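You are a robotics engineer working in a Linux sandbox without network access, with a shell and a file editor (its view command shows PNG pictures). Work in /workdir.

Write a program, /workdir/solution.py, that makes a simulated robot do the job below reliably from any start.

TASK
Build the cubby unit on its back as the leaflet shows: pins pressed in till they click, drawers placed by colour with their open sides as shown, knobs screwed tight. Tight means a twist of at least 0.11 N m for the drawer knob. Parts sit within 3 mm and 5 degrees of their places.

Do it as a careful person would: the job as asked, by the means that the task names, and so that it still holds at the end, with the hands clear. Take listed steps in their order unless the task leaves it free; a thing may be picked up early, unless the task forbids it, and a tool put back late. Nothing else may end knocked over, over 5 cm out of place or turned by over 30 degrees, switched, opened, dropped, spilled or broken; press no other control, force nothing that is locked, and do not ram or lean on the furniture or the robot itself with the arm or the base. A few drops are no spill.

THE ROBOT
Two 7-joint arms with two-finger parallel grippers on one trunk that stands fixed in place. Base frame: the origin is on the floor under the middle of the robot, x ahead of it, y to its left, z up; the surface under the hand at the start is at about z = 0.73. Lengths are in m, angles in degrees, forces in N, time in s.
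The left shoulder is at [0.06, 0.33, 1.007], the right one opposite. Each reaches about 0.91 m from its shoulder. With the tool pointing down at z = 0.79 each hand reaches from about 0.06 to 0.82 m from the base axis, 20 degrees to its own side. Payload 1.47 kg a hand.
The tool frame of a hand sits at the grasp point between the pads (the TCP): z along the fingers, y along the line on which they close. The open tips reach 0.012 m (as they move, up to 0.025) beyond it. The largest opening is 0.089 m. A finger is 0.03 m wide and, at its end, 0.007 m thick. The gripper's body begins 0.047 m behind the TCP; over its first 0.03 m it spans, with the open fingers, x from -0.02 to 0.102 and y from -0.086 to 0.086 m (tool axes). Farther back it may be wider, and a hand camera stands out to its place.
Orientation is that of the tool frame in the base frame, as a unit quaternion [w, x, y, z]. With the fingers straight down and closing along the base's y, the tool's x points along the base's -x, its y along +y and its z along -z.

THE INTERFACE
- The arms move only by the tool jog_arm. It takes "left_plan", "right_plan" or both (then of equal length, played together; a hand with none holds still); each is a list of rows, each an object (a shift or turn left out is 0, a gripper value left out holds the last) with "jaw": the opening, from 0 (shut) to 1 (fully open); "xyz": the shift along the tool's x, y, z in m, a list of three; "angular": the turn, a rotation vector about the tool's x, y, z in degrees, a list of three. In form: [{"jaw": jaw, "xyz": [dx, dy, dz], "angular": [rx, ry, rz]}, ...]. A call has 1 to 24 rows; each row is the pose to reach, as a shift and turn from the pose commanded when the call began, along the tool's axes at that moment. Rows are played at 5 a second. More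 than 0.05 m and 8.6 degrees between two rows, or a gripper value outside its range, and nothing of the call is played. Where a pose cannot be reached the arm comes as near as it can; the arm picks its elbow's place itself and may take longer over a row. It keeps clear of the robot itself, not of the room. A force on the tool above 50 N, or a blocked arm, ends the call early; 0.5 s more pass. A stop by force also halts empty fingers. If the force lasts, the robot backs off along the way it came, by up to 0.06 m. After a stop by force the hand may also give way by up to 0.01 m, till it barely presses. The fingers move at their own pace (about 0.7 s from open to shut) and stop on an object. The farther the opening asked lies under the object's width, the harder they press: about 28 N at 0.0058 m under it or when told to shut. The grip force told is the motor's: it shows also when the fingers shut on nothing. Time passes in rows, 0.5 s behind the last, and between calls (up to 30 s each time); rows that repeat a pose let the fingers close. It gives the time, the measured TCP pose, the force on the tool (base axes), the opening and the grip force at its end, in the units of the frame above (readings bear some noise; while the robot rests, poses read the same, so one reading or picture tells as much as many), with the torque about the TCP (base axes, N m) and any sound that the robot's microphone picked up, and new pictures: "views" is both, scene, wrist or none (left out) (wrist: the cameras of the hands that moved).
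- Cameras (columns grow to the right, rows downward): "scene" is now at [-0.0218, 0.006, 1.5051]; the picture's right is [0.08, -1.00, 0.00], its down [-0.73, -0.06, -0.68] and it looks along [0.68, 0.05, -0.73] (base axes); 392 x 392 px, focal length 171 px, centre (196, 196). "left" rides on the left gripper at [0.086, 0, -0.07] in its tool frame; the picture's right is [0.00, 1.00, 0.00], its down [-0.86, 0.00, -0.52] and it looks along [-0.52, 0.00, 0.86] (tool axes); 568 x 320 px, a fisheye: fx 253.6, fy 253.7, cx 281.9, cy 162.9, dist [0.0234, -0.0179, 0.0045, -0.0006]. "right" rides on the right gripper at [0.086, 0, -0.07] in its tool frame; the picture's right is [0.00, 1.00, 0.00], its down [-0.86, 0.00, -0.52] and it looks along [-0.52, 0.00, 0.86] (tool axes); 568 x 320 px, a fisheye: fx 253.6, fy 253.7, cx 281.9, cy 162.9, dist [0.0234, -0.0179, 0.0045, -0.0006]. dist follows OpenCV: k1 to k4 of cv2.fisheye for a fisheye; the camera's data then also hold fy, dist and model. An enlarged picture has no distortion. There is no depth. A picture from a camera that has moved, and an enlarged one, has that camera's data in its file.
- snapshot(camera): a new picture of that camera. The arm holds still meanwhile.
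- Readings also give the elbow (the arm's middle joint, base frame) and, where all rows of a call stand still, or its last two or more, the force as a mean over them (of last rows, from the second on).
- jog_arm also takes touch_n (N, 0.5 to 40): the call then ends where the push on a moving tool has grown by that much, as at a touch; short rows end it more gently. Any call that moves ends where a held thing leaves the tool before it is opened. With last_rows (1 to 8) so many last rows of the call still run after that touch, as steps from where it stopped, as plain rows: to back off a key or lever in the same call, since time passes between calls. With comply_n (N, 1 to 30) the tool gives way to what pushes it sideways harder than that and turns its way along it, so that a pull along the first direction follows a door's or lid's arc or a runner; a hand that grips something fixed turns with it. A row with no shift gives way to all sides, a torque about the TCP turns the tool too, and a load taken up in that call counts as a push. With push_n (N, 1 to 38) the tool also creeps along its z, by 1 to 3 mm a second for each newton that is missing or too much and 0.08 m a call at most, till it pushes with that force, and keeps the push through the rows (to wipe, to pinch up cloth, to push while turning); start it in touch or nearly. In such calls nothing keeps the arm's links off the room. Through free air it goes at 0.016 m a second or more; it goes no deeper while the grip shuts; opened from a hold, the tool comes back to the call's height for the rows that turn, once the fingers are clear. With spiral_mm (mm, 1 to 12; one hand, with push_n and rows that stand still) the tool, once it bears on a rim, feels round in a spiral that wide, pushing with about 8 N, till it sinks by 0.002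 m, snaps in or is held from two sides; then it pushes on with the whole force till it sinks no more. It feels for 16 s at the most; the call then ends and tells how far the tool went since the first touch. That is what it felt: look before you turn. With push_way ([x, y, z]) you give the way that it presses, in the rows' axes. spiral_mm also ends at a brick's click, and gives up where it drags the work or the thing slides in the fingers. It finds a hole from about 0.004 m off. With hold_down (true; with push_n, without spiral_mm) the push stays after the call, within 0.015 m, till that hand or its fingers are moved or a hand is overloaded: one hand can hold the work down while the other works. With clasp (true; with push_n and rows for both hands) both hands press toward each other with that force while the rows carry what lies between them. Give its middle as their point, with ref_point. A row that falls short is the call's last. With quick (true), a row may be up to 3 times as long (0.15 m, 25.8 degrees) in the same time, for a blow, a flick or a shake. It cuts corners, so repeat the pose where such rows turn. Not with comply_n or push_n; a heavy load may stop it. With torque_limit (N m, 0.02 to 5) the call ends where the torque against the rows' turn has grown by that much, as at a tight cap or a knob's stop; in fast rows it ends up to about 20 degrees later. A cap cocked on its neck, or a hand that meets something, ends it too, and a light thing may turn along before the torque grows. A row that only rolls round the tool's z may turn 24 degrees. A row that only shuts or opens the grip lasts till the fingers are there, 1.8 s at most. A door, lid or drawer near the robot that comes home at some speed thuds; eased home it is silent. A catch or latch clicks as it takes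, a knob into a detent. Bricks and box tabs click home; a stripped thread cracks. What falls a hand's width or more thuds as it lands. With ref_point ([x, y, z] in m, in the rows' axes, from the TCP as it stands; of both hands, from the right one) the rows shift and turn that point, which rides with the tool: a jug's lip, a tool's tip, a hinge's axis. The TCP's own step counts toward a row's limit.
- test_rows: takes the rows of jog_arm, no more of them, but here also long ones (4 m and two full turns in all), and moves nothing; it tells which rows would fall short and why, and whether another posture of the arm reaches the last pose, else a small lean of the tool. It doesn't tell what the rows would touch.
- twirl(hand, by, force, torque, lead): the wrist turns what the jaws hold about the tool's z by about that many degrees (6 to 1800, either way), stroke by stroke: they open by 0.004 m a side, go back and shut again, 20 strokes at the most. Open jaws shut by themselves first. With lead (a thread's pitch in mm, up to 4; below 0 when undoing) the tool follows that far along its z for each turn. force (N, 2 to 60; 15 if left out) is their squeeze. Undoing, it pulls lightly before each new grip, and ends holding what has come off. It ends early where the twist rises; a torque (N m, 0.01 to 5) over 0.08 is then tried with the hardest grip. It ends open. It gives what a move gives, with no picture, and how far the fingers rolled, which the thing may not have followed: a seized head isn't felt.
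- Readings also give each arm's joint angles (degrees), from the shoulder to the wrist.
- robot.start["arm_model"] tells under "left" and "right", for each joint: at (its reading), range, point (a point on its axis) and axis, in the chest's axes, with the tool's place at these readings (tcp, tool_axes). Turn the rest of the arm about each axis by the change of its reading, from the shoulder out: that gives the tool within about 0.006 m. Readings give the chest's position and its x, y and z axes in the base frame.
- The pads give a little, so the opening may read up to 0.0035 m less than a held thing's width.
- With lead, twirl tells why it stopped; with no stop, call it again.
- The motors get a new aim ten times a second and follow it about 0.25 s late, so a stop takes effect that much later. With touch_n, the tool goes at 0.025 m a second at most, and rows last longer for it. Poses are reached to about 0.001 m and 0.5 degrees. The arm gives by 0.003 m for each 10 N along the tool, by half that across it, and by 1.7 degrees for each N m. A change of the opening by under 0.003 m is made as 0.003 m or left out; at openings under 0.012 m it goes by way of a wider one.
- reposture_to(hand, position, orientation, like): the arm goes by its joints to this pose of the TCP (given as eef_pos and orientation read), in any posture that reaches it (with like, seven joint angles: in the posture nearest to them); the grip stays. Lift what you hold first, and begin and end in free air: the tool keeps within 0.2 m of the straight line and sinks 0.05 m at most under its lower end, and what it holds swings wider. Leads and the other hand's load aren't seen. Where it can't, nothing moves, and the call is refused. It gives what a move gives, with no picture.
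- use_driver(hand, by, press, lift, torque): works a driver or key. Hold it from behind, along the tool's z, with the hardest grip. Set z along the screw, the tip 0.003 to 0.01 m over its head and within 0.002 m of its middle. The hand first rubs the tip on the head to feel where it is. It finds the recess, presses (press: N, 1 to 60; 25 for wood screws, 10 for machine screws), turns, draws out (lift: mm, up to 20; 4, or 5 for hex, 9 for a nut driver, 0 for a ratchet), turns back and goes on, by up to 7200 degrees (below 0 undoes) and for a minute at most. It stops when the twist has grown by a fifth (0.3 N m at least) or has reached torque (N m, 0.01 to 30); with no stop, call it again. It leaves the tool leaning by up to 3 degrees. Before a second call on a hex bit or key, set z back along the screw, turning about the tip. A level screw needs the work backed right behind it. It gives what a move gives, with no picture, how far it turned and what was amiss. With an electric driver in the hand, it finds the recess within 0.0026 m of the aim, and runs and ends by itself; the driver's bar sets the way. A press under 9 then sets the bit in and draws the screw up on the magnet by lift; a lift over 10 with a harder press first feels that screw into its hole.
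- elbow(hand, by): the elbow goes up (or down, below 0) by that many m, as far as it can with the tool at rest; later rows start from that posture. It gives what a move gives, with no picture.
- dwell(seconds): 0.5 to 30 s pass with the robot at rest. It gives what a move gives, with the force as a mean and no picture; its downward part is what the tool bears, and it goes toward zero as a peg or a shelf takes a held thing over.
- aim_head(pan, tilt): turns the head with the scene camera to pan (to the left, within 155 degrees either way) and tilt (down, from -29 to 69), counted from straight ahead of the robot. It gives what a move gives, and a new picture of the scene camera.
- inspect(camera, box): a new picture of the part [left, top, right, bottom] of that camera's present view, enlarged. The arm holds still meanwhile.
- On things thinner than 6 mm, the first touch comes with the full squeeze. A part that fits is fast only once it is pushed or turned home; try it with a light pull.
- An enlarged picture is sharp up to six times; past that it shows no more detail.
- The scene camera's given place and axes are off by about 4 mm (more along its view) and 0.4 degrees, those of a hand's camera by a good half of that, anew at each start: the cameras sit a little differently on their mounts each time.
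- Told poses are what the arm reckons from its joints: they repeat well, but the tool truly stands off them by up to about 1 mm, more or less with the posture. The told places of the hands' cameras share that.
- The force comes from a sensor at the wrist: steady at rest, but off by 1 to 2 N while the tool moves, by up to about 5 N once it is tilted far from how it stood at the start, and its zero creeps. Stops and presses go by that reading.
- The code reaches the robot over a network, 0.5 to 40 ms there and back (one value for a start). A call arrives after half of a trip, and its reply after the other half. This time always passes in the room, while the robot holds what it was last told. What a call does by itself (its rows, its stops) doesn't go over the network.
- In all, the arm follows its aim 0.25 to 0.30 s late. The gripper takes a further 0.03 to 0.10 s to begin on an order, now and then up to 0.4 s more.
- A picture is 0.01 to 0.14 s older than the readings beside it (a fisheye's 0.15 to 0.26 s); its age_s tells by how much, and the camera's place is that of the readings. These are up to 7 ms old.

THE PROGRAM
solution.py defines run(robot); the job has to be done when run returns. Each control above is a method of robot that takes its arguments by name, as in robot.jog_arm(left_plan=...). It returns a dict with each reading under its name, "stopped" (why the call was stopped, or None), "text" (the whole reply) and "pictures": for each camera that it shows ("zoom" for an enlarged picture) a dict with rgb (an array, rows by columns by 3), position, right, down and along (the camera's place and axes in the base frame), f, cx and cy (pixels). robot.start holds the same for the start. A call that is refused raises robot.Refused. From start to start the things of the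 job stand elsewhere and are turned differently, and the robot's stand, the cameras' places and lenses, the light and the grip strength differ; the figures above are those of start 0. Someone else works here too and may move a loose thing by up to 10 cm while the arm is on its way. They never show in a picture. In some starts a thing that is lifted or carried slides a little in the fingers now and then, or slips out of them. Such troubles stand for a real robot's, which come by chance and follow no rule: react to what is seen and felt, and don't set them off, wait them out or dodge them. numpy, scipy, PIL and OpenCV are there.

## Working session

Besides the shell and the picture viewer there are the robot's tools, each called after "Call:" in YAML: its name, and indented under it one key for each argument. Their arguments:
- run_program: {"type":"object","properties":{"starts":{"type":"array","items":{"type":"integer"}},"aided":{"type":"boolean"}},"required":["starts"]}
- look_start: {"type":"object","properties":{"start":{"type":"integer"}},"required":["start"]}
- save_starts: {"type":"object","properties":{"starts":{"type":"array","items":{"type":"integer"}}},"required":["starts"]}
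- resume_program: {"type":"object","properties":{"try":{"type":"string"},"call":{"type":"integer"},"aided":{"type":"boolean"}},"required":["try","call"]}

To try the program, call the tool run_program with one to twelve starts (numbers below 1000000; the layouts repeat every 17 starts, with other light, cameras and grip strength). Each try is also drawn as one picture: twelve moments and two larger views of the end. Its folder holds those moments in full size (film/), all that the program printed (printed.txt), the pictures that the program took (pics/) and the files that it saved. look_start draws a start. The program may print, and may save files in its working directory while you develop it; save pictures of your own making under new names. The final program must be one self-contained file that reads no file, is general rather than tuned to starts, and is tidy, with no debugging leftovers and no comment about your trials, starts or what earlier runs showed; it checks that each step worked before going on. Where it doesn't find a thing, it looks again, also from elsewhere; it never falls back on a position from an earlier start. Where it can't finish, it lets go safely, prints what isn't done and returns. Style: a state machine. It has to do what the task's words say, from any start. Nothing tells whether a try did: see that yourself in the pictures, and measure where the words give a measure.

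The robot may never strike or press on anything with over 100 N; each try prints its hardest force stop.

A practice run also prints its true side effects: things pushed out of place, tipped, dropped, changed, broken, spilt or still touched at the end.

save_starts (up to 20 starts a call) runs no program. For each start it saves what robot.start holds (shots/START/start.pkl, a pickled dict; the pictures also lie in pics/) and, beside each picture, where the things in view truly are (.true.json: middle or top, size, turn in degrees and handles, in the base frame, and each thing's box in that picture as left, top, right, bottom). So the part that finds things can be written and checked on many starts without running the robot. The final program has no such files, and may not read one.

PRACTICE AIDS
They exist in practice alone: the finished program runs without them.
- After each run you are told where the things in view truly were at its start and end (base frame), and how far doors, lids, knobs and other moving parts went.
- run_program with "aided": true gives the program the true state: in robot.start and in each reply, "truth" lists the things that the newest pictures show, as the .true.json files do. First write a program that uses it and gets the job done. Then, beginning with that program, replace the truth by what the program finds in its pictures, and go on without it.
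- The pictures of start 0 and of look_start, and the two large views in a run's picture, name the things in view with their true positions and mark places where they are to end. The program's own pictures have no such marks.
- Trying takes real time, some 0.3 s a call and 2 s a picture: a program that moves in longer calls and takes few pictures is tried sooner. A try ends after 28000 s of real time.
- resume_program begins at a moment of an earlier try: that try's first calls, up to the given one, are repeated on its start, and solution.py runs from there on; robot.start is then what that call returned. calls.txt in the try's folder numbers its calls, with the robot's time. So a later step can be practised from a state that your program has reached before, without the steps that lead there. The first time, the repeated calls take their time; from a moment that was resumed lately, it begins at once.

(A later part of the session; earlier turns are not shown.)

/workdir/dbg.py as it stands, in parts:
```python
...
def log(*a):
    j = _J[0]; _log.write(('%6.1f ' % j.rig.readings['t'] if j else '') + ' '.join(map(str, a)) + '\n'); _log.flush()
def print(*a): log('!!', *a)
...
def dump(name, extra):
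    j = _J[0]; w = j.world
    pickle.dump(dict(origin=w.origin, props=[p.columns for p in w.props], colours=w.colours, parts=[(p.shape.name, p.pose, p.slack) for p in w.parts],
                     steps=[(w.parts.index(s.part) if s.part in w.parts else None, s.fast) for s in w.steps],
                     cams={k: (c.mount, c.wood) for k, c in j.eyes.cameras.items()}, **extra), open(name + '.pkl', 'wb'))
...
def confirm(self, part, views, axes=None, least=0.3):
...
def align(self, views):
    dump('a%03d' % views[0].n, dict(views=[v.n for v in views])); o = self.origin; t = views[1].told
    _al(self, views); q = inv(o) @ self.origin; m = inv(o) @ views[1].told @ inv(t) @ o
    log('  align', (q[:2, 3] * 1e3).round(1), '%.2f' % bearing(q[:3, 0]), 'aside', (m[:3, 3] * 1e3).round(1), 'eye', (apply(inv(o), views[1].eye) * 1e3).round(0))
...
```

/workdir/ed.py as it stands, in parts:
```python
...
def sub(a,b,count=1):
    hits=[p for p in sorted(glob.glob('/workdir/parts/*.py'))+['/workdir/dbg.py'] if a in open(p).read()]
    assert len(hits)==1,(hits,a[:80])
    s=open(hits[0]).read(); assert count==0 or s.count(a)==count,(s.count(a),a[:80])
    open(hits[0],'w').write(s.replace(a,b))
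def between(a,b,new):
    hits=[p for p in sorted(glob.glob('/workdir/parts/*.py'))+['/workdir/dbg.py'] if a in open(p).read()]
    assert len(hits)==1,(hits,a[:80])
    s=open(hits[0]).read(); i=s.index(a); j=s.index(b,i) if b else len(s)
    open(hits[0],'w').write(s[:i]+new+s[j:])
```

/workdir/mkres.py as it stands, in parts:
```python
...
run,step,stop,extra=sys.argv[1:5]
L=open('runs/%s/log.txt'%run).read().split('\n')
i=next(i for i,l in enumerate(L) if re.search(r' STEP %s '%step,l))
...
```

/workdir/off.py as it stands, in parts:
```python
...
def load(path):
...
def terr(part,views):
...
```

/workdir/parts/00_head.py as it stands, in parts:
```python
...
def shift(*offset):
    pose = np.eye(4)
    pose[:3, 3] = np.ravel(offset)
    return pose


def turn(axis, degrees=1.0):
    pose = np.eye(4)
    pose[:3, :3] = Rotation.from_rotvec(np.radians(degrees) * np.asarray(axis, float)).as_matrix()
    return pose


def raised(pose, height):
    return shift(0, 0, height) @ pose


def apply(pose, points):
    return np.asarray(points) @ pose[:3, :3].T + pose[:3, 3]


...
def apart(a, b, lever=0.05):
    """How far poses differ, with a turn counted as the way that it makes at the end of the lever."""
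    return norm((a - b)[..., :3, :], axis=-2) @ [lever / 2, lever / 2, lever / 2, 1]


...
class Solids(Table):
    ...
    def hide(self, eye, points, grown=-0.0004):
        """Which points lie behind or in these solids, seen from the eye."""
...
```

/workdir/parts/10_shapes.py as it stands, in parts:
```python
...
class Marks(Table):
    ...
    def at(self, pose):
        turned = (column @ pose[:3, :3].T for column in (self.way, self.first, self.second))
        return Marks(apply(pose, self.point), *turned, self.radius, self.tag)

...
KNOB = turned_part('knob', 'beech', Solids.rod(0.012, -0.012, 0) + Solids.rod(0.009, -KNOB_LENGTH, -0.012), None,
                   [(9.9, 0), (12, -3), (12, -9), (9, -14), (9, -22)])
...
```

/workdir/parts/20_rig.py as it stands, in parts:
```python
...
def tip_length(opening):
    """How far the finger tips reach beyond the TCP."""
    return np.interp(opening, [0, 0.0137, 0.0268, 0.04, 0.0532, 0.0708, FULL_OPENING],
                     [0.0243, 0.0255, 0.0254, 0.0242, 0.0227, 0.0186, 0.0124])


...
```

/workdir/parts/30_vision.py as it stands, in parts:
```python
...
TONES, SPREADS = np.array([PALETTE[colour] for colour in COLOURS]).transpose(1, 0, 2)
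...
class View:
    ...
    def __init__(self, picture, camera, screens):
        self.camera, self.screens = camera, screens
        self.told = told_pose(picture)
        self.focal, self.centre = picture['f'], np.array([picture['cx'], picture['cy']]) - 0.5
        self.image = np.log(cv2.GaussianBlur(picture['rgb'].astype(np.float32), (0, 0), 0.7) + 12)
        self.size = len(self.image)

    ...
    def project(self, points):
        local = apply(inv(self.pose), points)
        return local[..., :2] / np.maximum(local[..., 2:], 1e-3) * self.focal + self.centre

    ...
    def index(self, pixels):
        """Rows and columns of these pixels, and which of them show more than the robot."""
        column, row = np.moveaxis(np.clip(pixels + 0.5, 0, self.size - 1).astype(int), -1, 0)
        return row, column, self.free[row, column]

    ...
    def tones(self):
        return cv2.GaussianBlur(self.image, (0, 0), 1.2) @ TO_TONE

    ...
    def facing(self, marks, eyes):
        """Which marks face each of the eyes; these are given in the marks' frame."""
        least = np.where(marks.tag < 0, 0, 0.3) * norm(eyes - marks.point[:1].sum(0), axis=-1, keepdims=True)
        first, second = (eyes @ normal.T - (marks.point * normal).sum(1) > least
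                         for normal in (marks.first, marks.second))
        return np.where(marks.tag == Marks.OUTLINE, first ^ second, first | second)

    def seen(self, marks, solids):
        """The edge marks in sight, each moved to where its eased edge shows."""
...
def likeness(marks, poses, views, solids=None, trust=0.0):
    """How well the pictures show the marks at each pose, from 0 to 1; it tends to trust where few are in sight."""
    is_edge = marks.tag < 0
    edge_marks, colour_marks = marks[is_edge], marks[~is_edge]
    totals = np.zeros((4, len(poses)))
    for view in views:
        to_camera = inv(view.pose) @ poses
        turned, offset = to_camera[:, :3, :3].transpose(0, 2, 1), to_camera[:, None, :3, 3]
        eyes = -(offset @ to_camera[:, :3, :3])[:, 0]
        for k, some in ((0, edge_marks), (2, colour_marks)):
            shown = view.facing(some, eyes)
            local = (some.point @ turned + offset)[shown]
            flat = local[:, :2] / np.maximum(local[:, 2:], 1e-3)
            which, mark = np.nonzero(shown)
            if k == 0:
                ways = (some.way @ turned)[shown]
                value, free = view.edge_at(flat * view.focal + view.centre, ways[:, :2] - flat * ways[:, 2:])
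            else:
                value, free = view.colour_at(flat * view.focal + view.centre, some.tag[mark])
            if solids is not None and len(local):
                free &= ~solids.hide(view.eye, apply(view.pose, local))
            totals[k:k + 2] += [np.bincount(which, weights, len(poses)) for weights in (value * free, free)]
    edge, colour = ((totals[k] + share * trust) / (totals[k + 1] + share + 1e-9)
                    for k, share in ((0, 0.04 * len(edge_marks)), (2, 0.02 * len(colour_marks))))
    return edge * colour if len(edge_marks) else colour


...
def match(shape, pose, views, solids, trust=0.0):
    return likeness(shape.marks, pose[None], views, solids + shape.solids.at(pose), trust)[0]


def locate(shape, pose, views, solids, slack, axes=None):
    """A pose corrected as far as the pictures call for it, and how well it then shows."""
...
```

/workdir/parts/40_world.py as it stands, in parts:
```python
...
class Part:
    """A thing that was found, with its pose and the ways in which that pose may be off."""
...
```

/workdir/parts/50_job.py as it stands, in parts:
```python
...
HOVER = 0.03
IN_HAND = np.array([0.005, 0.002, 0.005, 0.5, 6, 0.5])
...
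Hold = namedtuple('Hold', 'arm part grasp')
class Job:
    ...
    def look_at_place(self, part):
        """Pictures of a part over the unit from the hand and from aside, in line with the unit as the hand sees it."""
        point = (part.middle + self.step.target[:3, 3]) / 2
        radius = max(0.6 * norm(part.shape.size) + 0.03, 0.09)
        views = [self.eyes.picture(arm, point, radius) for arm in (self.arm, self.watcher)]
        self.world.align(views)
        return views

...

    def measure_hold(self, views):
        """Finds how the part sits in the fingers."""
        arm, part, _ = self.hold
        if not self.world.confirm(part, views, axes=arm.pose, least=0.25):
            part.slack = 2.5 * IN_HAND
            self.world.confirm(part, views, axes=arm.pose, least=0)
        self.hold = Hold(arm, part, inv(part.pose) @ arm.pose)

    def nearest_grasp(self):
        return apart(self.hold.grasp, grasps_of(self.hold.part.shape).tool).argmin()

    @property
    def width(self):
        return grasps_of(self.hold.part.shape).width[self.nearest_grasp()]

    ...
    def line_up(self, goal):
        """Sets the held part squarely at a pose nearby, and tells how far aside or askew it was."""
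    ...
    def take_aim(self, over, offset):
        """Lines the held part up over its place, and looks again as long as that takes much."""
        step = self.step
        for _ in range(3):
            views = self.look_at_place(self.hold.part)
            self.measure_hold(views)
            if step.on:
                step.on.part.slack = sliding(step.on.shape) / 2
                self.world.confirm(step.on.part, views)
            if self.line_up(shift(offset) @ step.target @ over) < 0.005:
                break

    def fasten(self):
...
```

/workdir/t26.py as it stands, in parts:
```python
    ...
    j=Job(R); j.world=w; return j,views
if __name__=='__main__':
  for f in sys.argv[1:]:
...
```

View /workdir/tmp/a.png

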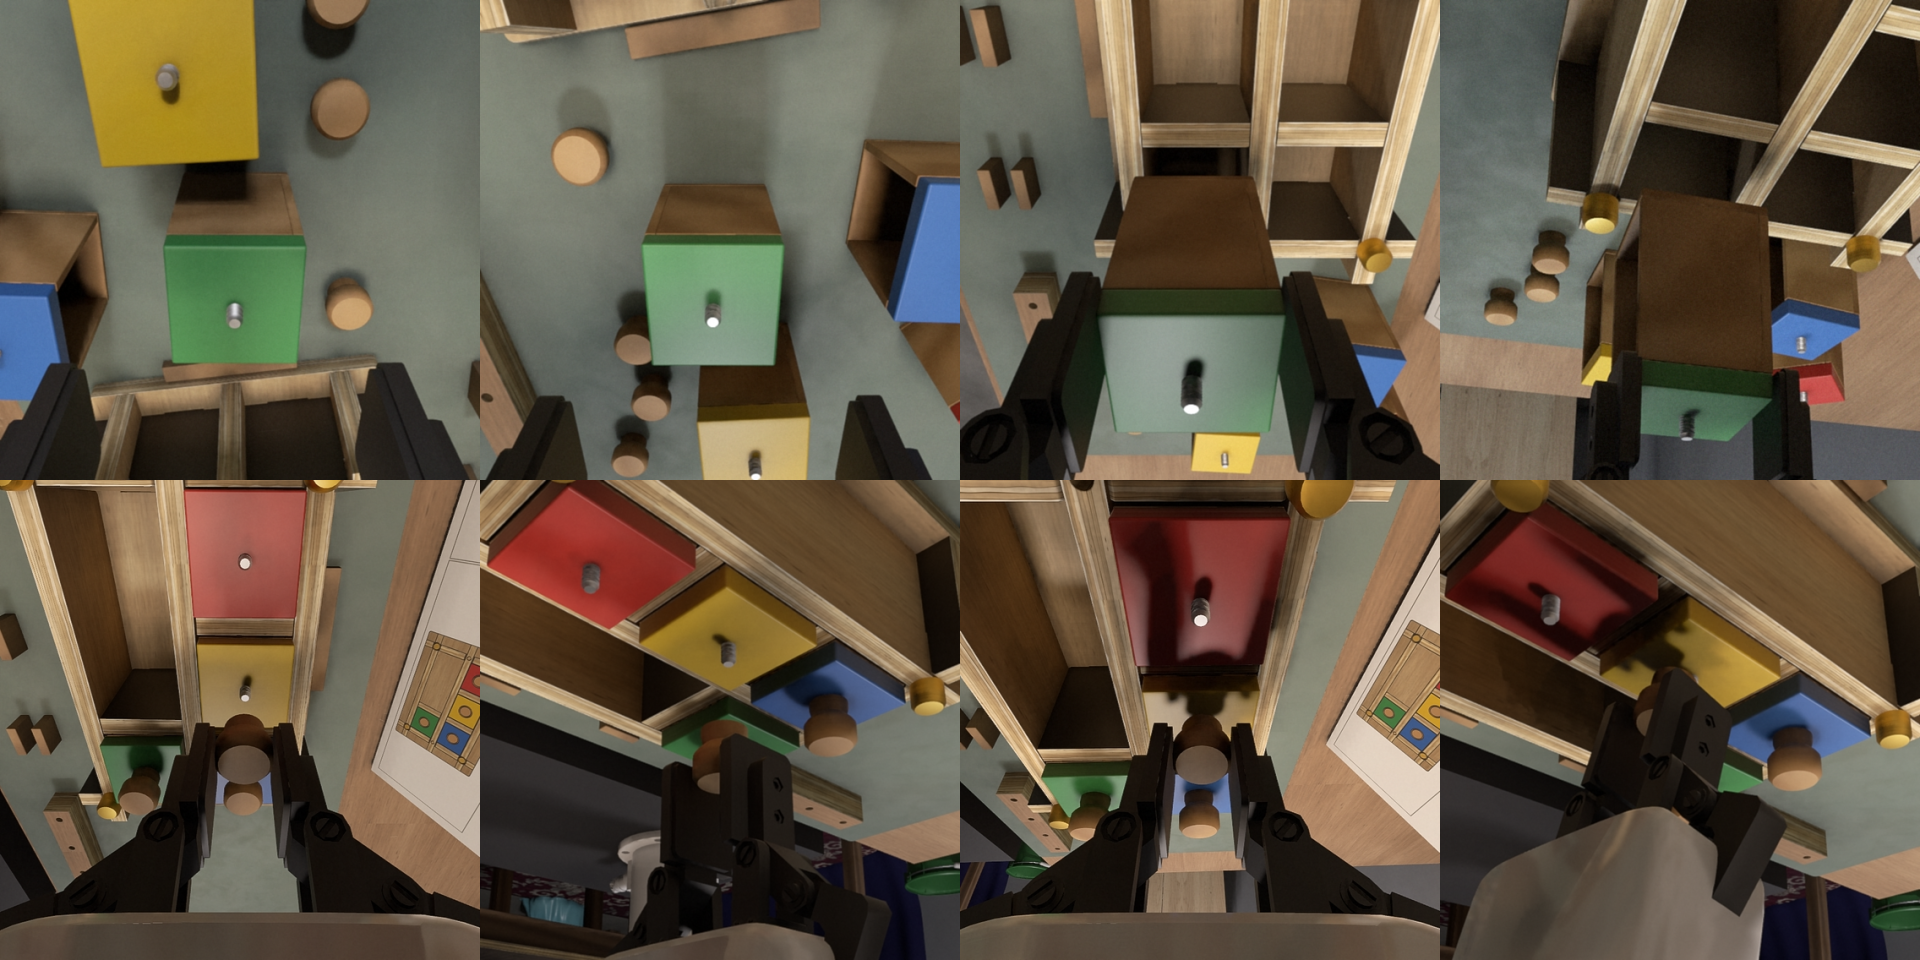

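```bash
cd /workdir && cat > t30.py <<'E'
# in-hand confirms: list those with a low score, a big move or a big error
import re,glob,sys
for f in sorted(glob.glob('runs/01[89]_*/log.txt')+glob.glob('runs/02*_*/log.txt')):
    state=None
    for l in open(f):
        m=re.match(r'\s*[\d.]+ ([A-Z_]+) #',l)
        if m: state=m[1]
        m=re.search(r'confirm (.*?) \[([\d, ]+)\] (\w+) ([\d.]+)>([\d.]+) d \[(.*?)\] rot ([\d.]+).*ERR\[(.*?)\] ty(\S+) tt(\d+)',l)
        if m and state in('FIT','SET_DOWN','HAND_OVER') and ',' in m[2]:
            import numpy as np
            d=np.array(m[6].split(),float); e=np.array(m[8].split(),float)
            if np.linalg.norm(d)>4 or np.linalg.norm(e)>3.6 or float(m[7])>5 or m[3]=='False': print(f.split('/')[1],state,m[1],m[2],m[3],m[4],m[5],'d',d,'rot',m[7],'err',e,'tt',m[10])
E
python3 t30.py
```

```text
018_start18 FIT locking pin 84, 85 True 0.34 0.39 d [ 0.6 -0.6 -0.3] rot 1.1 err [ 2.   2.3 -2.5] tt 7
018_start18 FIT locking pin 86, 87 True 0.32 0.38 d [-0.5  0.4 -0.3] rot 1.3 err [ 1.6  2.9 -3. ] tt 9
018_start18 FIT green drawer 130, 131 False 0.22 0.22 d [0. 0. 0.] rot 0.0 err [-0.1 -1.1  0.3] tt 0
018_start18 FIT red drawer 145, 146 False 0.27 0.27 d [0. 0. 0.] rot 0.0 err [-0.  -1.4  0.4] tt 0
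018_start19 FIT shelf board 47, 48 True 0.27 0.50 d [-0.3  0.6 -7.3] rot 0.5 err [-1.   0.6  0. ] tt 0
018_start19 FIT shelf board 52, 53 True 0.41 0.57 d [ 0.1  0.  -6.4] rot 0.4 err [-1.8 -0.2  0.1] tt 0
018_start19 FIT red drawer 107, 108 True 0.06 0.25 d [-0.7 -0.7 -7.8] rot 5.7 err [-1.1 -0.1  6.7] tt 6
018_start19 FIT red drawer 109, 110 True 0.26 0.27 d [ 0.5 -0.2 -0.3] rot 0.8 err [-1.  -0.8  7.8] tt 1
019_start23 FIT green drawer 98, 99 True 0.18 0.44 d [ 1.8  0.1 -6.1] rot 0.8 err [ 0.8  0.5 -0.3] tt 1
019_start23 FIT green drawer 118, 119 False 0.25 0.25 d [0. 0. 0.] rot 0.0 err [1.2 0.2 0.6] tt 0
019_start28 FIT divider 84, 85 True 0.29 0.54 d [ 1.   0.2 -9.2] rot 0.2 err [-0.4  0.3 -0.1] tt 0
019_start28 FIT divider 89, 90 True 0.20 0.32 d [6.6 0.7 0.8] rot 6.6 err [ 2.6  0.8 19. ] tt 8
019_start28 FIT divider 91, 92 True 0.21 0.44 d [  2.4  -0.2 -20.2] rot 4.6 err [-0.4 -0.4 -0.3] tt 5
019_start29 FIT yellow drawer 117, 118 True 0.22 0.38 d [ 1.3  0.6 -5.2] rot 1.3 err [ 0.8  1.  -0.6] tt 1
021_start30 FIT shelf board 52, 53 True 0.36 0.48 d [ 0.7  2.1 -3.5] rot 0.0 err [0.  1.5 0.5] tt 0
021_start31 FIT divider 105, 106 True 0.26 0.43 d [  1.4   0.8 -14.3] rot 1.9 err [0.2 1.1 5.9] tt 3
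021_start31 FIT green drawer 126, 127 True 0.21 0.34 d [-1.2 -0.3 -3.9] rot 0.3 err [-1.2 -0.2 -0.6] tt 0
022_start32 HAND_OVER side panel 37, 38 True 0.38 0.53 d [-2.2 -0.1 -1.1] rot 0.2 err [-3.7 -1.6  1.6] tt 60
022_start32 HAND_OVER side panel 39, 40 True 0.45 0.52 d [-0.   0.6  0.4] rot 0.2 err [-3.6 -1.   2. ] tt 60
022_start32 FIT side panel 46, 47 True 0.09 0.20 d [ -2.2  -0.4 -14.8] rot 0.2 err [-2.5  0.5 15.5] tt 0
022_start32 FIT side panel 48, 49 True 0.19 0.53 d [ -0.    1.2 -14.5] rot 1.1 err [-1.7  0.4  0.6] tt 0
022_start36 HAND_OVER side panel 47, 48 True 0.51 0.52 d [1.  0.2 0.3] rot 0.0 err [ 4.  -1.9  3. ] tt 59
022_start36 HAND_OVER side panel 49, 50 True 0.45 0.50 d [ 0.8 -0.1  0.3] rot 0.6 err [ 4.5 -3.2  3.3] tt 59
022_start38 HAND_OVER side panel 41, 42 True 0.31 0.30 d [ 0.2  0.2 -0.1] rot 0.4 err [0.4 7.8 0.6] tt 90
022_start38 HAND_OVER side panel 43, 44 True 0.38 0.46 d [0.8 0.5 0.5] rot 0.2 err [1.1 8.2 1.2] tt 90
022_start38 FIT side panel 45, 46 True 0.33 0.34 d [ 0.2 -0.1  0.6] rot 0.4 err [ 0.1  0.2 -7.8] tt 180
022_start38 FIT side panel 47, 48 True 0.14 0.31 d [  4.3   0.2 -12.2] rot 1.2 err [ 0.2  0.  -5.1] tt 180
022_start38 HAND_OVER side panel 57, 58 True 0.51 0.58 d [-0.6 -1.3  0.1] rot 0.1 err [ 1.5 -3.3  1.9] tt 60
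022_start38 HAND_OVER side panel 59, 60 True 0.53 0.58 d [0.6 0.9 0.4] rot 0.0 err [ 2.  -2.4  2.3] tt 60
022_start38 FIT shelf board 84, 85 True 0.24 0.49 d [ 0.1  5.5 -0.5] rot 6.4 err [ 0.4  0.7 -0.1] tt 6
022_start38 FIT shelf board 88, 89 True 0.22 0.45 d [-0.2  5.  -0.1] rot 6.1 err [-0.7  0.4  0. ] tt 6
022_start38 FIT shelf board 97, 98 True 0.30 0.48 d [-0.9 -0.7 -6.1] rot 1.1 err [-0.2  0.   0.4] tt 0
022_start38 FIT shelf board 103, 104 True 0.35 0.49 d [-1.   2.1  5.4] rot 1.9 err [-0.6  0.5  0.9] tt 2
022_start38 FIT shelf board 109, 110 True 0.27 0.46 d [-1.5  3.4  0.1] rot 6.8 err [-0.8 -0.4  1. ] tt 7
022_start38 FIT shelf board 117, 118 True 0.19 0.50 d [-0.1  4.4 -0.1] rot 6.7 err [-0.4 -0.  -0.1] tt 7
022_start38 FIT shelf board 121, 122 True 0.22 0.50 d [0.3 3.9 0.3] rot 6.5 err [-0.2  0.4  0.5] tt 6
022_start38 FIT shelf board 125, 126 True 0.22 0.45 d [-4.3 -8.4  3.7] rot 5.4 err [-4.  -4.3  4.2] tt 6
022_start38 FIT shelf board 127, 128 True 0.49 0.49 d [0. 0. 0.] rot 0.0 err [-3.9 -3.5  3.6] tt 1
022_start38 FIT shelf board 129, 130 True 0.19 0.36 d [ 0.8 12.1 -1.7] rot 13.5 err [-2.5 -1.3  2.8] tt 14
022_start38 FIT shelf board 133, 134 True 0.19 0.49 d [ 0.2 10.8 -2.7] rot 14.8 err [ 0.2  1.3 -2.2] tt 14
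022_start38 FIT shelf board 137, 138 True 0.22 0.52 d [0.2 9.  0.4] rot 14.1 err [ 0.1  0.7 -0.9] tt 14
022_start38 FIT shelf board 141, 142 True 0.24 0.53 d [0.2 9.4 0.4] rot 14.4 err [-0.1  1.1  0.1] tt 14
022_start38 FIT shelf board 145, 146 True 0.25 0.55 d [-0.2  9.   0.9] rot 14.0 err [ 0.3 -0.5  0.5] tt 14
022_start38 HAND_OVER side panel 177, 178 True 0.60 0.62 d [ 0.1 -0.4  0.5] rot 0.1 err [ 2.9 -1.1  3.1] tt 61
022_start38 HAND_OVER side panel 179, 180 True 0.59 0.62 d [-0.   0.3 -0.6] rot 0.1 err [ 2.9 -1.8  2.6] tt 61
022_start39 HAND_OVER side panel 48, 49 True 0.55 0.55 d [-0.4  0.1  0. ] rot 0.1 err [2.3 2.  2. ] tt 60
022_start39 HAND_OVER side panel 50, 51 True 0.47 0.53 d [ 0.5  1.2 -0.6] rot 0.0 err [2.8 3.2 2.4] tt 60
026_start40 FIT side panel 37, 38 True 0.22 0.53 d [ -0.7   0.  -11.5] rot 0.8 err [-0.8  0.1  1.2] tt 0
026_start40 FIT green drawer 107, 108 False 0.18 0.18 d [0. 0. 0.] rot 0.0 err [-0.1  0.2  0.1] tt 0
026_start40 FIT knob 139, 140 False 0.16 0.16 d [0. 0. 0.] rot 0.0 err [ 0.  -0.6  0.1] tt 0
026_start40 FIT knob 144, 145 False 0.22 0.22 d [0. 0. 0.] rot 0.0 err [-0.9  0.1 -0.2] tt 0
026_start41 FIT knob 122, 123 False 0.16 0.16 d [0. 0. 0.] rot 0.0 err [ 0.6 -1.2 -0.6] tt 0
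026_start41 FIT knob 122, 123 True 0.16 0.32 d [  0.4 -14.6   4.6] rot 15.0 err [  0.8 -14.3   4.7] tt 0
026_start41 FIT knob 124, 125 False 0.18 0.18 d [0. 0. 0.] rot 0.0 err [ -0.5 -11.2   7.7] tt 15
026_start41 FIT knob 124, 125 True 0.18 0.33 d [-0.7 25.3 18. ] rot 5.8 err [-1.2 13.5 26. ] tt 15
026_start41 SET_DOWN knob 126, 127 True 0.08 0.28 d [ -1.4  -0.2 -16.3] rot 5.9 err [-4.3 -1.4 -2.6] tt 25
026_start42 FIT shelf board 52, 53 True 0.18 0.50 d [  0.2  -0.3 -12.5] rot 0.2 err [-0.4  0.3  0.2] tt 0
026_start42 SET_DOWN red drawer 117, 118 True 0.58 0.58 d [ 0.1 -0.5 -0.5] rot 0.1 err [ 4.  -4.  -0.4] tt 92
026_start42 FIT red drawer 122, 123 True 0.22 0.41 d [-0.8  1.6  3.2] rot 7.5 err [-0.1  0.  -1.8] tt 8
026_start42 FIT knob 139, 140 False 0.16 0.16 d [0. 0. 0.] rot 0.0 err [-0.4  0.  -0.3] tt 0
026_start43 FIT knob 136, 137 False 0.13 0.13 d [0. 0. 0.] rot 0.0 err [ 0.4  0.8 -0.3] tt 0
026_start47 FIT divider 89, 90 True 0.27 0.48 d [-0.6 -0.3 -7.4] rot 0.4 err [ 0.6 -1.2 -1.4] tt 0
026_start47 FIT knob 139, 140 False 0.20 0.20 d [0. 0. 0.] rot 0.0 err [ 0.4 -0.4 -1.2] tt 0
```

```bash
cd /workdir && cat parts/35_eyes.py; cat t20.py | head -50
```

```text
class Eyes:
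    """Takes enlarged pictures with the three cameras."""

    def __init__(self, rig):
        self.rig = rig
        self.lenses = dict(rig.readings['pictures'])
        self.cameras = {'scene': Camera((0.005, 0.5)), 'left': Camera((0.002, 0.3)), 'right': Camera((0.002, 0.3))}
        self.seats = {arm.side: inv(arm.pose) @ told_pose(self.lenses[arm.side]) for arm in rig.arms}

    def picture(self, arm, point, radius):
        """A picture of the space round a point, from this arm's hand or else from the head."""
        name = arm.side if arm else 'scene'
        lens = self.lenses[name]
        local = apply(inv(arm.pose @ self.seats[name] if arm else told_pose(lens)), point)
        off_axis, angle = np.arctan2(norm(local[:2]), local[2]), np.arctan(radius / norm(local))
        pixel = (lens['cx'], lens['cy']) + lens['f'] * unit(local[:2]) * (off_axis if arm else np.tan(off_axis))
        size = np.array(lens['rgb'].shape[1::-1])
        half = int(np.clip(lens['f'] * angle, size[0] / 12 + 1, 145))
        left, top = np.clip(pixel - half, 0, size - 2 * half).astype(int).tolist()
        reply = self.rig.call('inspect', camera=name, box=[left, top, left + 2 * half, top + 2 * half])
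        screens = sum(fingers(arm.opening).at(arm.pose) if other is arm else other.solids for other in self.rig.arms)
        return View(reply['pictures']['zoom'], self.cameras[name], screens)

    def turn_head(self, pan):
        self.lenses['scene'] = self.rig.call('aim_head', pan=pan, tilt=50)['pictures']['scene']


def viewpoint(point, azimuth, slant, distance):
    """The tool's pose from which its camera sees the point above the fingers."""
    tool = turn(Z, azimuth + 180) @ turn(Y, 22 - slant) @ FINGERS_DOWN
    eye = point + distance * (turn(Z, azimuth) @ turn(Y, slant))[:3, 2]
    return shift(eye - tool[:3, :3] @ CAMERA) @ tool
from off import *
cams={'scene':Camera((.005,.5))}
for a in sys.argv[1:]:
    run,n=a.split(':'); view=getview('runs/'+run,int(n),cams)
    level = TABLE_HEIGHT - TABLE_LEVEL
    spots = np.array([shift(x, y, level) for x in np.arange(0.3, 0.8, 0.012) for y in np.arange(-0.3, 0.3, 0.012)])
    poses = np.concatenate([spots @ turn(Z, degrees) for degrees in range(-40, 41, 8)])
    t=time.time(); O=climb(PANEL, poses, [view], 2 * sliding(PANEL))
    print(a,'%.1f'%(time.time()-t),[((o[:2,3]*1e3).round(),round(bearing(o[:3,0])),round(match(PANEL,o,[view],FURNITURE.at(o)),2)) for o in O[:4]])
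    sh=[t for t in view.truth if 'shelf' in t['name']]; c=np.mean([t['centre'] for t in sh],0); o=shift(c[0]-.03,c[1]-.3,level)
    o=refine(PANEL,o,[view],FURNITURE.at(o),2*sliding(PANEL),reaches=(.008,.005,.003,.002))
    M=PANEL.marks
    print('  true',(o[:2,3]*1e3).round(),[round(likeness(m,o[None],[view])[0],2) for m in (M,M[M.tag==0],M[M.tag==3],PANEL.sketch[PANEL.sketch.tag>=0],PANEL.sketch,PANEL.sample)])
    for tag in (0,3):
        r,c_,_=view.index(view.project(apply(o,M[M.tag==tag].point))); print('  ',tag,(np.median(view.tones[r,c_],0)-view.camera.wood-TONES[tag]).round(2).tolist())
```

```bash
cd /workdir && cat > inhand.py <<'E'
# in-hand cases from the align dumps
from off import *
import re
def cases(runs):
    out=[]
    for r in runs:
        state=None
        for l in open('runs/%s/log.txt'%r):
            m=re.match(r'\s*[\d.]+ ([A-Z_]+) #',l)
            if m: state=m[1]; seen=set()
            m=re.search(r'confirm (.*?) \[(\d+), (\d+)\] (\w+) ([\d.]+)>([\d.]+) d \[(.*?)\] rot ([\d.]+) \[(.*?)\]',l)
            if m and state=='FIT' and m[2] not in seen:
                seen.add(m[2]); p=np.array(m[9].split(),float)
                if p[2]>95: out.append((r,int(m[2]),m[1],(p-np.array(m[7].split(),float))/1e3))
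    return out
def get(case):
    r,n,name,p=case
    w,views,d=load('runs/%s/a%03d.pkl'%(r,n))
    part=min((q for q in w.parts if q.shape.name==name),key=lambda q:norm(q.pose[:3,3]-apply(w.origin,p)))
    s=views[0].screens; k=(len(s)-3*2-2*1)  # own fingers
    cnt=8 if len(s)==8+8+6+2 else 10
    own=s[:cnt] if views[0].name=='left' else s[len(s)-cnt:]
    R=own.axes[0]; a,b=own.centre[0],own.centre[cnt//2]; opening=norm(a-b)-0.007
    hand=shift((a+b)/2-R[:,2]*(tip_length(opening)-0.02)); hand[:3,:3]=R
    w.align(views)
    return w,views,part,hand
def parts_of(shape,pose,views,solids):
    solids=solids+shape.solids.at(pose); M=shape.marks
    c=likeness(M[M.tag>=0],pose[None],views,solids,.65)[0]; t=likeness(M,pose[None],views,solids,.65)[0]
    return t/c,c
if __name__=='__main__':
    C=[c for c in cases(['026_start%d'%k for k in range(40,50)]) if c[2]==sys.argv[1]]
    for c in C[::2]:
        w,views,part,hand=get(c); sol=w.solids(part)
        pose,s=locate(part.shape,part.pose,views,sol,IN_HAND,hand)
        M=part.shape.marks; M=M[M.tag>=0].at(pose); o=[]
        for v in views:
            m=M[v.facing(M,v.eye)]; m=m[~(sol+part.shape.solids.at(pose)).hide(v.eye,m.point)]; r_,c_,f=v.index(v.project(m.point))
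            o.append((f.sum(),(np.median(v.tones[r_,c_][f],0)-v.camera.wood-TONES[M.tag[0]]).round(2).tolist() if f.any() else 0))
        print(c[0],c[1],'%.2f'%s,'e %.2f c %.2f'%parts_of(part.shape,pose,views,sol),terr(Part(part.shape,pose,0),views)[1][:22],o)
E
python3 inhand.py knob 2>&1 | sed 's/np.float32//g'
```

```text
026_start40 127 0.24 e 0.64 c 0.38  [(39, [0.01, -0.07, -0.17]), (17, [-0.61, 0.14, 0.2])]
026_start40 134 0.20 e 0.67 c 0.30  [(39, [0.14, -0.06, -0.16]), (41, [0.27, -0.08, -0.2])]
026_start40 144 0.22 e 0.63 c 0.35 ERR[-0.7 -0.5 -0.1] ty [(38, [0.01, -0.06, -0.16]), (43, [0.11, -0.08, -0.2])]
026_start41 117 0.22 e 0.59 c 0.37  [(38, [0.05, -0.06, -0.15]), (7, [-0.57, 0.17, 0.21])]
026_start41 124 0.18 e 0.34 c 0.51 ERR[ -0.7 -11.5   8.1] [(42, [-0.13, -0.05, -0.16]), (0, 0)]
026_start41 134 0.37 e 0.59 c 0.62 ERR[ 0.1  0.7 -0.5] ty [(38, [-1.02, 0.04, 0.01]), (12, [-0.73, 0.11, 0.13])]
026_start42 134 0.19 e 0.65 c 0.29  [(38, [0.09, -0.06, -0.16]), (40, [0.08, -0.09, -0.21])]
026_start42 144 0.49 e 0.60 c 0.82 ERR[-0.7 -1.   0.5] ty [(39, [-0.6, 0.05, 0.02]), (42, [-0.58, 0.05, -0.0])]
026_start43 131 0.22 e 0.67 c 0.33  [(38, [0.05, -0.05, -0.15]), (40, [0.07, -0.08, -0.2])]
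026_start43 141 0.30 e 0.65 c 0.47 ERR[ 0.2 -0.2  1.2] ty [(38, [-0.03, -0.04, -0.15]), (40, [-0.15, -0.03, -0.14])]
026_start45 129 0.45 e 0.59 c 0.76  [(38, [-0.07, 0.01, -0.01]), (13, [-0.69, 0.15, 0.22])]
026_start45 139 0.40 e 0.55 c 0.73 ERR[ 0.9  0.4 -0.2] ty [(38, [-0.46, 0.03, 0.0]), (6, [-0.42, 0.11, 0.12])]
026_start47 124 0.40 e 0.61 c 0.65  [(38, [-1.33, 0.04, -0.06]), (5, [-0.57, 0.09, 0.13])]
026_start47 134 0.29 e 0.55 c 0.53 ERR[ 0.6 -1.   0.5] ty [(38, [-1.35, 0.04, -0.07]), (1, [-0.69, 0.05, 0.04])]
026_start48 121 0.35 e 0.56 c 0.63  [(38, [-0.33, 0.01, 0.01]), (39, [-0.64, -0.06, -0.19])]
026_start48 136 0.29 e 0.63 c 0.46 ERR[ 0.5 -0.2 -0. ] ty [(38, [0.07, -0.06, -0.13]), (40, [0.01, -0.05, -0.11])]
026_start49 131 0.35 e 0.63 c 0.56 ERR[-0.2 -0.5 -0.1] ty [(38, [-1.06, 0.08, 0.05]), (1, [-0.49, 0.09, 0.09])]
026_start49 141 0.28 e 0.55 c 0.51  [(38, [-1.44, 0.09, 0.01]), (0, 0)]
```

```bash
cd /workdir && cat > t31.py <<'E'
from inhand import *
import inhand, off
from multiprocessing import Pool
G=off.__dict__
def measure(w,part,views,hand,mode):
    if mode==0:
        part.slack=IN_HAND
        if not w.confirm(part,views,axes=hand,least=.25):
            part.slack=2.5*IN_HAND; w.confirm(part,views,axes=hand,least=0)
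    elif mode==1:
        part.slack=IN_HAND
        if not w.confirm(part,views,axes=hand,least=.33):
            part.slack=IN_HAND*[2.5,1,2.5,1,2,1]; w.confirm(part,views,axes=hand,least=0)
    elif mode==2:
        part.slack=IN_HAND
        if not w.confirm(part,views,axes=hand,least=.4):
            part.slack=IN_HAND*[2,1,2.5,1,1.5,1]; w.confirm(part,views,axes=hand,least=0)
    return part.pose
_lk=G['likeness']
def floored(marks,poses,views,solids=None,trust=0.0):
    t=_lk(marks,poses,views,solids,trust)
    if not trust: return t
    c=_lk(marks[marks.tag>=0],poses,views,solids,trust)
    return t/c*(c+(1-c)*trust/2)
def dist(shape,a,b):
    if shape.is_round:
        z=-.022 if shape is KNOB else -.048
        return max(norm(apply(a,(0,0,z))-apply(b,(0,0,z))),norm(a[:3,3]-b[:3,3]))
    return min(apart(a,b@s) for s in shape.symmetry)
def one(c):
    try: w,views,part,hand=get(c)
    except Exception as e: return None
    G['Part'].orient=lambda *a:None
    prior=part.pose; G['likeness']=floored
    ref,s=locate(part.shape,prior,views,w.solids(part),IN_HAND,hand)
    e=terr(Part(part.shape,ref,0),views)[0]
    if e is not None and e>3: return None
    rng=np.random.default_rng(c[1]); out={}
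    big=1 if not part.shape.is_round else .5
    priors=dict(none=prior,down=raised(ref,big*rng.uniform(.005,.02)),rot=hand@turn(Y,rng.choice([-1,1])*rng.uniform(4,14))@inv(hand)@raised(ref,rng.uniform(0,.004)))
    for name,(lk,mode) in dict(old=(_lk,0),floor=(floored,1),floor2=(floored,2)).items():
        G['likeness']=lk
        for k,p in priors.items():
            part.pose=p; r=measure(w,part,views,hand,mode); out[name,k]=dist(part.shape,r,ref)
    G['likeness']=_lk
    return c[0],c[1],part.shape.name.split()[-1],s,out
if __name__=='__main__':
    C=cases(['026_start%d'%k for k in range(40,50)]); print(len(C))
    with Pool(2) as P: R=[r for r in P.map(one,C,4) if r]
    pickle.dump(R,open('tmp/inhand.pkl','wb'))
    for kind in sorted({r[2] for r in R}):
        S=[r for r in R if r[2]==kind]; print(kind,len(S),'score min %.2f med %.2f'%(min(r[3] for r in S),np.median([r[3] for r in S])))
        for name in ('old','floor','floor2'): print('   ',name,{k:(sum(r[4][name,k]>.002 for r in S),sum(r[4][name,k]>.005 for r in S)) for k in ('none','down','rot')})
E
time OMP_NUM_THREADS=1 timeout 570 python3 t31.py 2>&1 | sed 's/np.int64//g'
```

```text
201
board 29 score min 0.43 med 0.54
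    old {'none': (0, 0), 'down': (0, 0), 'rot': (2, 1)}
    floor {'none': (0, 0), 'down': (0, 0), 'rot': (2, 1)}
    floor2 {'none': (0, 0), 'down': (0, 0), 'rot': (2, 1)}
divider 40 score min 0.51 med 0.62
    old {'none': (0, 0), 'down': (12, 11), 'rot': (0, 0)}
    floor {'none': (0, 0), 'down': (12, 11), 'rot': (0, 0)}
    floor2 {'none': (0, 0), 'down': (12, 11), 'rot': (0, 0)}
drawer 38 score min 0.35 med 0.47
    old {'none': (0, 0), 'down': (13, 9), 'rot': (1, 0)}
    floor {'none': (0, 0), 'down': (9, 6), 'rot': (1, 0)}
    floor2 {'none': (1, 0), 'down': (3, 1), 'rot': (1, 0)}
knob 35 score min 0.31 med 0.38
    old {'none': (1, 1), 'down': (5, 4), 'rot': (14, 9)}
    floor {'none': (1, 1), 'down': (4, 2), 'rot': (5, 3)}
    floor2 {'none': (0, 0), 'down': (2, 2), 'rot': (4, 3)}
panel 18 score min 0.55 med 0.58
    old {'none': (0, 0), 'down': (0, 0), 'rot': (0, 0)}
    floor {'none': (0, 0), 'down': (0, 0), 'rot': (0, 0)}
    floor2 {'none': (0, 0), 'down': (0, 0), 'rot': (0, 0)}
pin 38 score min 0.47 med 0.55
    old {'none': (0, 0), 'down': (0, 0), 'rot': (2, 0)}
    floor {'none': (0, 0), 'down': (0, 0), 'rot': (2, 0)}
    floor2 {'none': (0, 0), 'down': (0, 0), 'rot': (2, 0)}
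real	2m11.632s
user	4m11.210s
sys	0m4.184s
```

```bash
cd /workdir && python3 - <<'E'
s=open('t31.py').read()
s=s.replace("    return part.pose\n","""    elif mode==3:
        part.slack=IN_HAND*[2,1,2.5,1,1.5,1]; w.confirm(part,views,axes=hand,least=0)
    elif mode>=4:
        sol=w.solids(part); drops=(0,.008,.016)
        F=[locate(part.shape,raised(part.pose,-d),views,sol,IN_HAND,hand) for d in drops]
        part.pose=max(F,key=lambda f:f[1]-min((12 if mode==4 else 6)*apart(f[0],part.pose),.1))[0]
        if mode==5: part.pose=locate(part.shape,part.pose,views,sol,IN_HAND,hand)[0]
    return part.pose
""").replace("dict(old=(_lk,0),floor=(floored,1),floor2=(floored,2))","dict(wide=(floored,3),three=(floored,4),three2=(floored,5))").replace("('old','floor','floor2')","('wide','three','three2')")
open('t31.py','w').write(s)
E
time OMP_NUM_THREADS=1 timeout 570 python3 t31.py 2>&1 | sed 's/np.int64//g'
```

```text
201
board 29 score min 0.43 med 0.54
    wide {'none': (0, 0), 'down': (5, 1), 'rot': (3, 1)}
    three {'none': (0, 0), 'down': (0, 0), 'rot': (1, 1)}
    three2 {'none': (0, 0), 'down': (0, 0), 'rot': (0, 0)}
divider 40 score min 0.51 med 0.62
    wide {'none': (1, 0), 'down': (1, 0), 'rot': (0, 0)}
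    three {'none': (0, 0), 'down': (0, 0), 'rot': (0, 0)}
    three2 {'none': (0, 0), 'down': (0, 0), 'rot': (0, 0)}
drawer 38 score min 0.35 med 0.47
    wide {'none': (1, 0), 'down': (3, 1), 'rot': (2, 1)}
    three {'none': (0, 0), 'down': (1, 0), 'rot': (1, 0)}
    three2 {'none': (2, 0), 'down': (1, 0), 'rot': (1, 0)}
knob 35 score min 0.31 med 0.38
    wide {'none': (0, 0), 'down': (3, 2), 'rot': (2, 2)}
    three {'none': (0, 0), 'down': (2, 1), 'rot': (3, 3)}
    three2 {'none': (0, 0), 'down': (0, 0), 'rot': (2, 2)}
panel 18 score min 0.55 med 0.58
    wide {'none': (0, 0), 'down': (0, 0), 'rot': (0, 0)}
    three {'none': (0, 0), 'down': (0, 0), 'rot': (0, 0)}
    three2 {'none': (0, 0), 'down': (0, 0), 'rot': (0, 0)}
pin 38 score min 0.47 med 0.55
    wide {'none': (1, 1), 'down': (1, 0), 'rot': (1, 0)}
    three {'none': (0, 0), 'down': (0, 0), 'rot': (3, 0)}
    three2 {'none': (0, 0), 'down': (0, 0), 'rot': (0, 0)}
real	3m40.402s
user	7m9.540s
sys	0m3.132s
```

```bash
cd /workdir && python3 - <<'E'
from ed import *
sub('''    """How well the pictures show the marks at each pose, from 0 to 1; it tends to trust where few are in sight."""
''','''    """How well the pictures show the marks at each pose, from 0 to 1.

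    It tends to the trust where few marks are in sight, and with trust it bears with colours that a sheen has paled.
    """
''')
sub('''    return edge * colour if len(edge_marks) else colour
''','''    return edge * (colour + (1 - colour) * trust / 2) if len(edge_marks) else colour
''')
between('''    def measure_hold(self, views):''','''    def nearest_grasp(self):''','''    def measure_hold(self, views):
        """Finds how the part sits in the fingers, and tells whether it has slid in them."""
        arm, part, _ = self.hold
        found = [locate(part.shape, raised(part.pose, -slide), views, self.world.solids(part), IN_HAND, arm.pose)
                 for slide in (0, 0.008, 0.016)]
        pose = max(found, key=lambda guess: guess[1] - min(6 * apart(guess[0], part.pose), 0.1))[0]
        has_slid = apart(pose, part.pose) > 0.004
        if has_slid:
            part.pose = pose
        self.world.confirm(part, views, axes=arm.pose, least=0)
        self.hold = Hold(arm, part, inv(part.pose) @ arm.pose)
        return has_slid

''')
sub('''        for _ in range(3):
            views = self.look_at_place(self.hold.part)
            self.measure_hold(views)
''','''        for looks_left in (3, 2, 1, 0):
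            views = self.look_at_place(self.hold.part)
            in_doubt = self.measure_hold(views) and looks_left > 0
''')
sub('''            if self.line_up(shift(offset) @ step.target @ over) < 0.005:
                break
''','''            if self.line_up(shift(offset + in_doubt * HOVER * Z) @ step.target @ over) < 0.005 and not in_doubt:
                break
''')
E
grep -n -A16 'def measure_hold' parts/50_job.py; cat ed.py; cat build.sh
```

```text
194:    def measure_hold(self, views):
195-        """Finds how the part sits in the fingers, and tells whether it has slid in them."""
196-        arm, part, _ = self.hold
197-        found = [locate(part.shape, raised(part.pose, -slide), views, self.world.solids(part), IN_HAND, arm.pose)
198-                 for slide in (0, 0.008, 0.016)]
199-        pose = max(found, key=lambda guess: guess[1] - min(6 * apart(guess[0], part.pose), 0.1))[0]
200-        has_slid = apart(pose, part.pose) > 0.004
201-        if has_slid:
202-            part.pose = pose
203-        self.world.confirm(part, views, axes=arm.pose, least=0)
204-        self.hold = Hold(arm, part, inv(part.pose) @ arm.pose)
205-        return has_slid
206-
207-    def nearest_grasp(self):
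208-        return apart(self.hold.grasp, grasps_of(self.hold.part.shape).tool).argmin()
209-
210-    @property
import glob
def sub(a,b,count=1):
    hits=[p for p in sorted(glob.glob('/workdir/parts/*.py'))+['/workdir/dbg.py'] if a in open(p).read()]
    assert len(hits)==1,(hits,a[:80])
    s=open(hits[0]).read(); assert count==0 or s.count(a)==count,(s.count(a),a[:80])
    open(hits[0],'w').write(s.replace(a,b))
def between(a,b,new):
    hits=[p for p in sorted(glob.glob('/workdir/parts/*.py'))+['/workdir/dbg.py'] if a in open(p).read()]
    assert len(hits)==1,(hits,a[:80])
    s=open(hits[0]).read(); i=s.index(a); j=s.index(b,i) if b else len(s)
    open(hits[0],'w').write(s[:i]+new+s[j:])
#!/bin/sh
# build.sh final | build.sh STOP_AT
cd /workdir; cat parts/*.py > solution.py
if [ "$1" != final ]; then cat dbg.py >> solution.py; echo "STOP_AT = ${1:-100}" >> solution.py; fi
python3 -c "import solution"
```

```bash
cd /workdir && ./build.sh 100 && echo "DROPS = {'panel':.4,'board':.3,'pin':.4,'divider':.45,'drawer':.3,'knob':.4}; MAX_TROUBLES = 26; SEED = 2" >> solution.py
```

```text
(no output)
```

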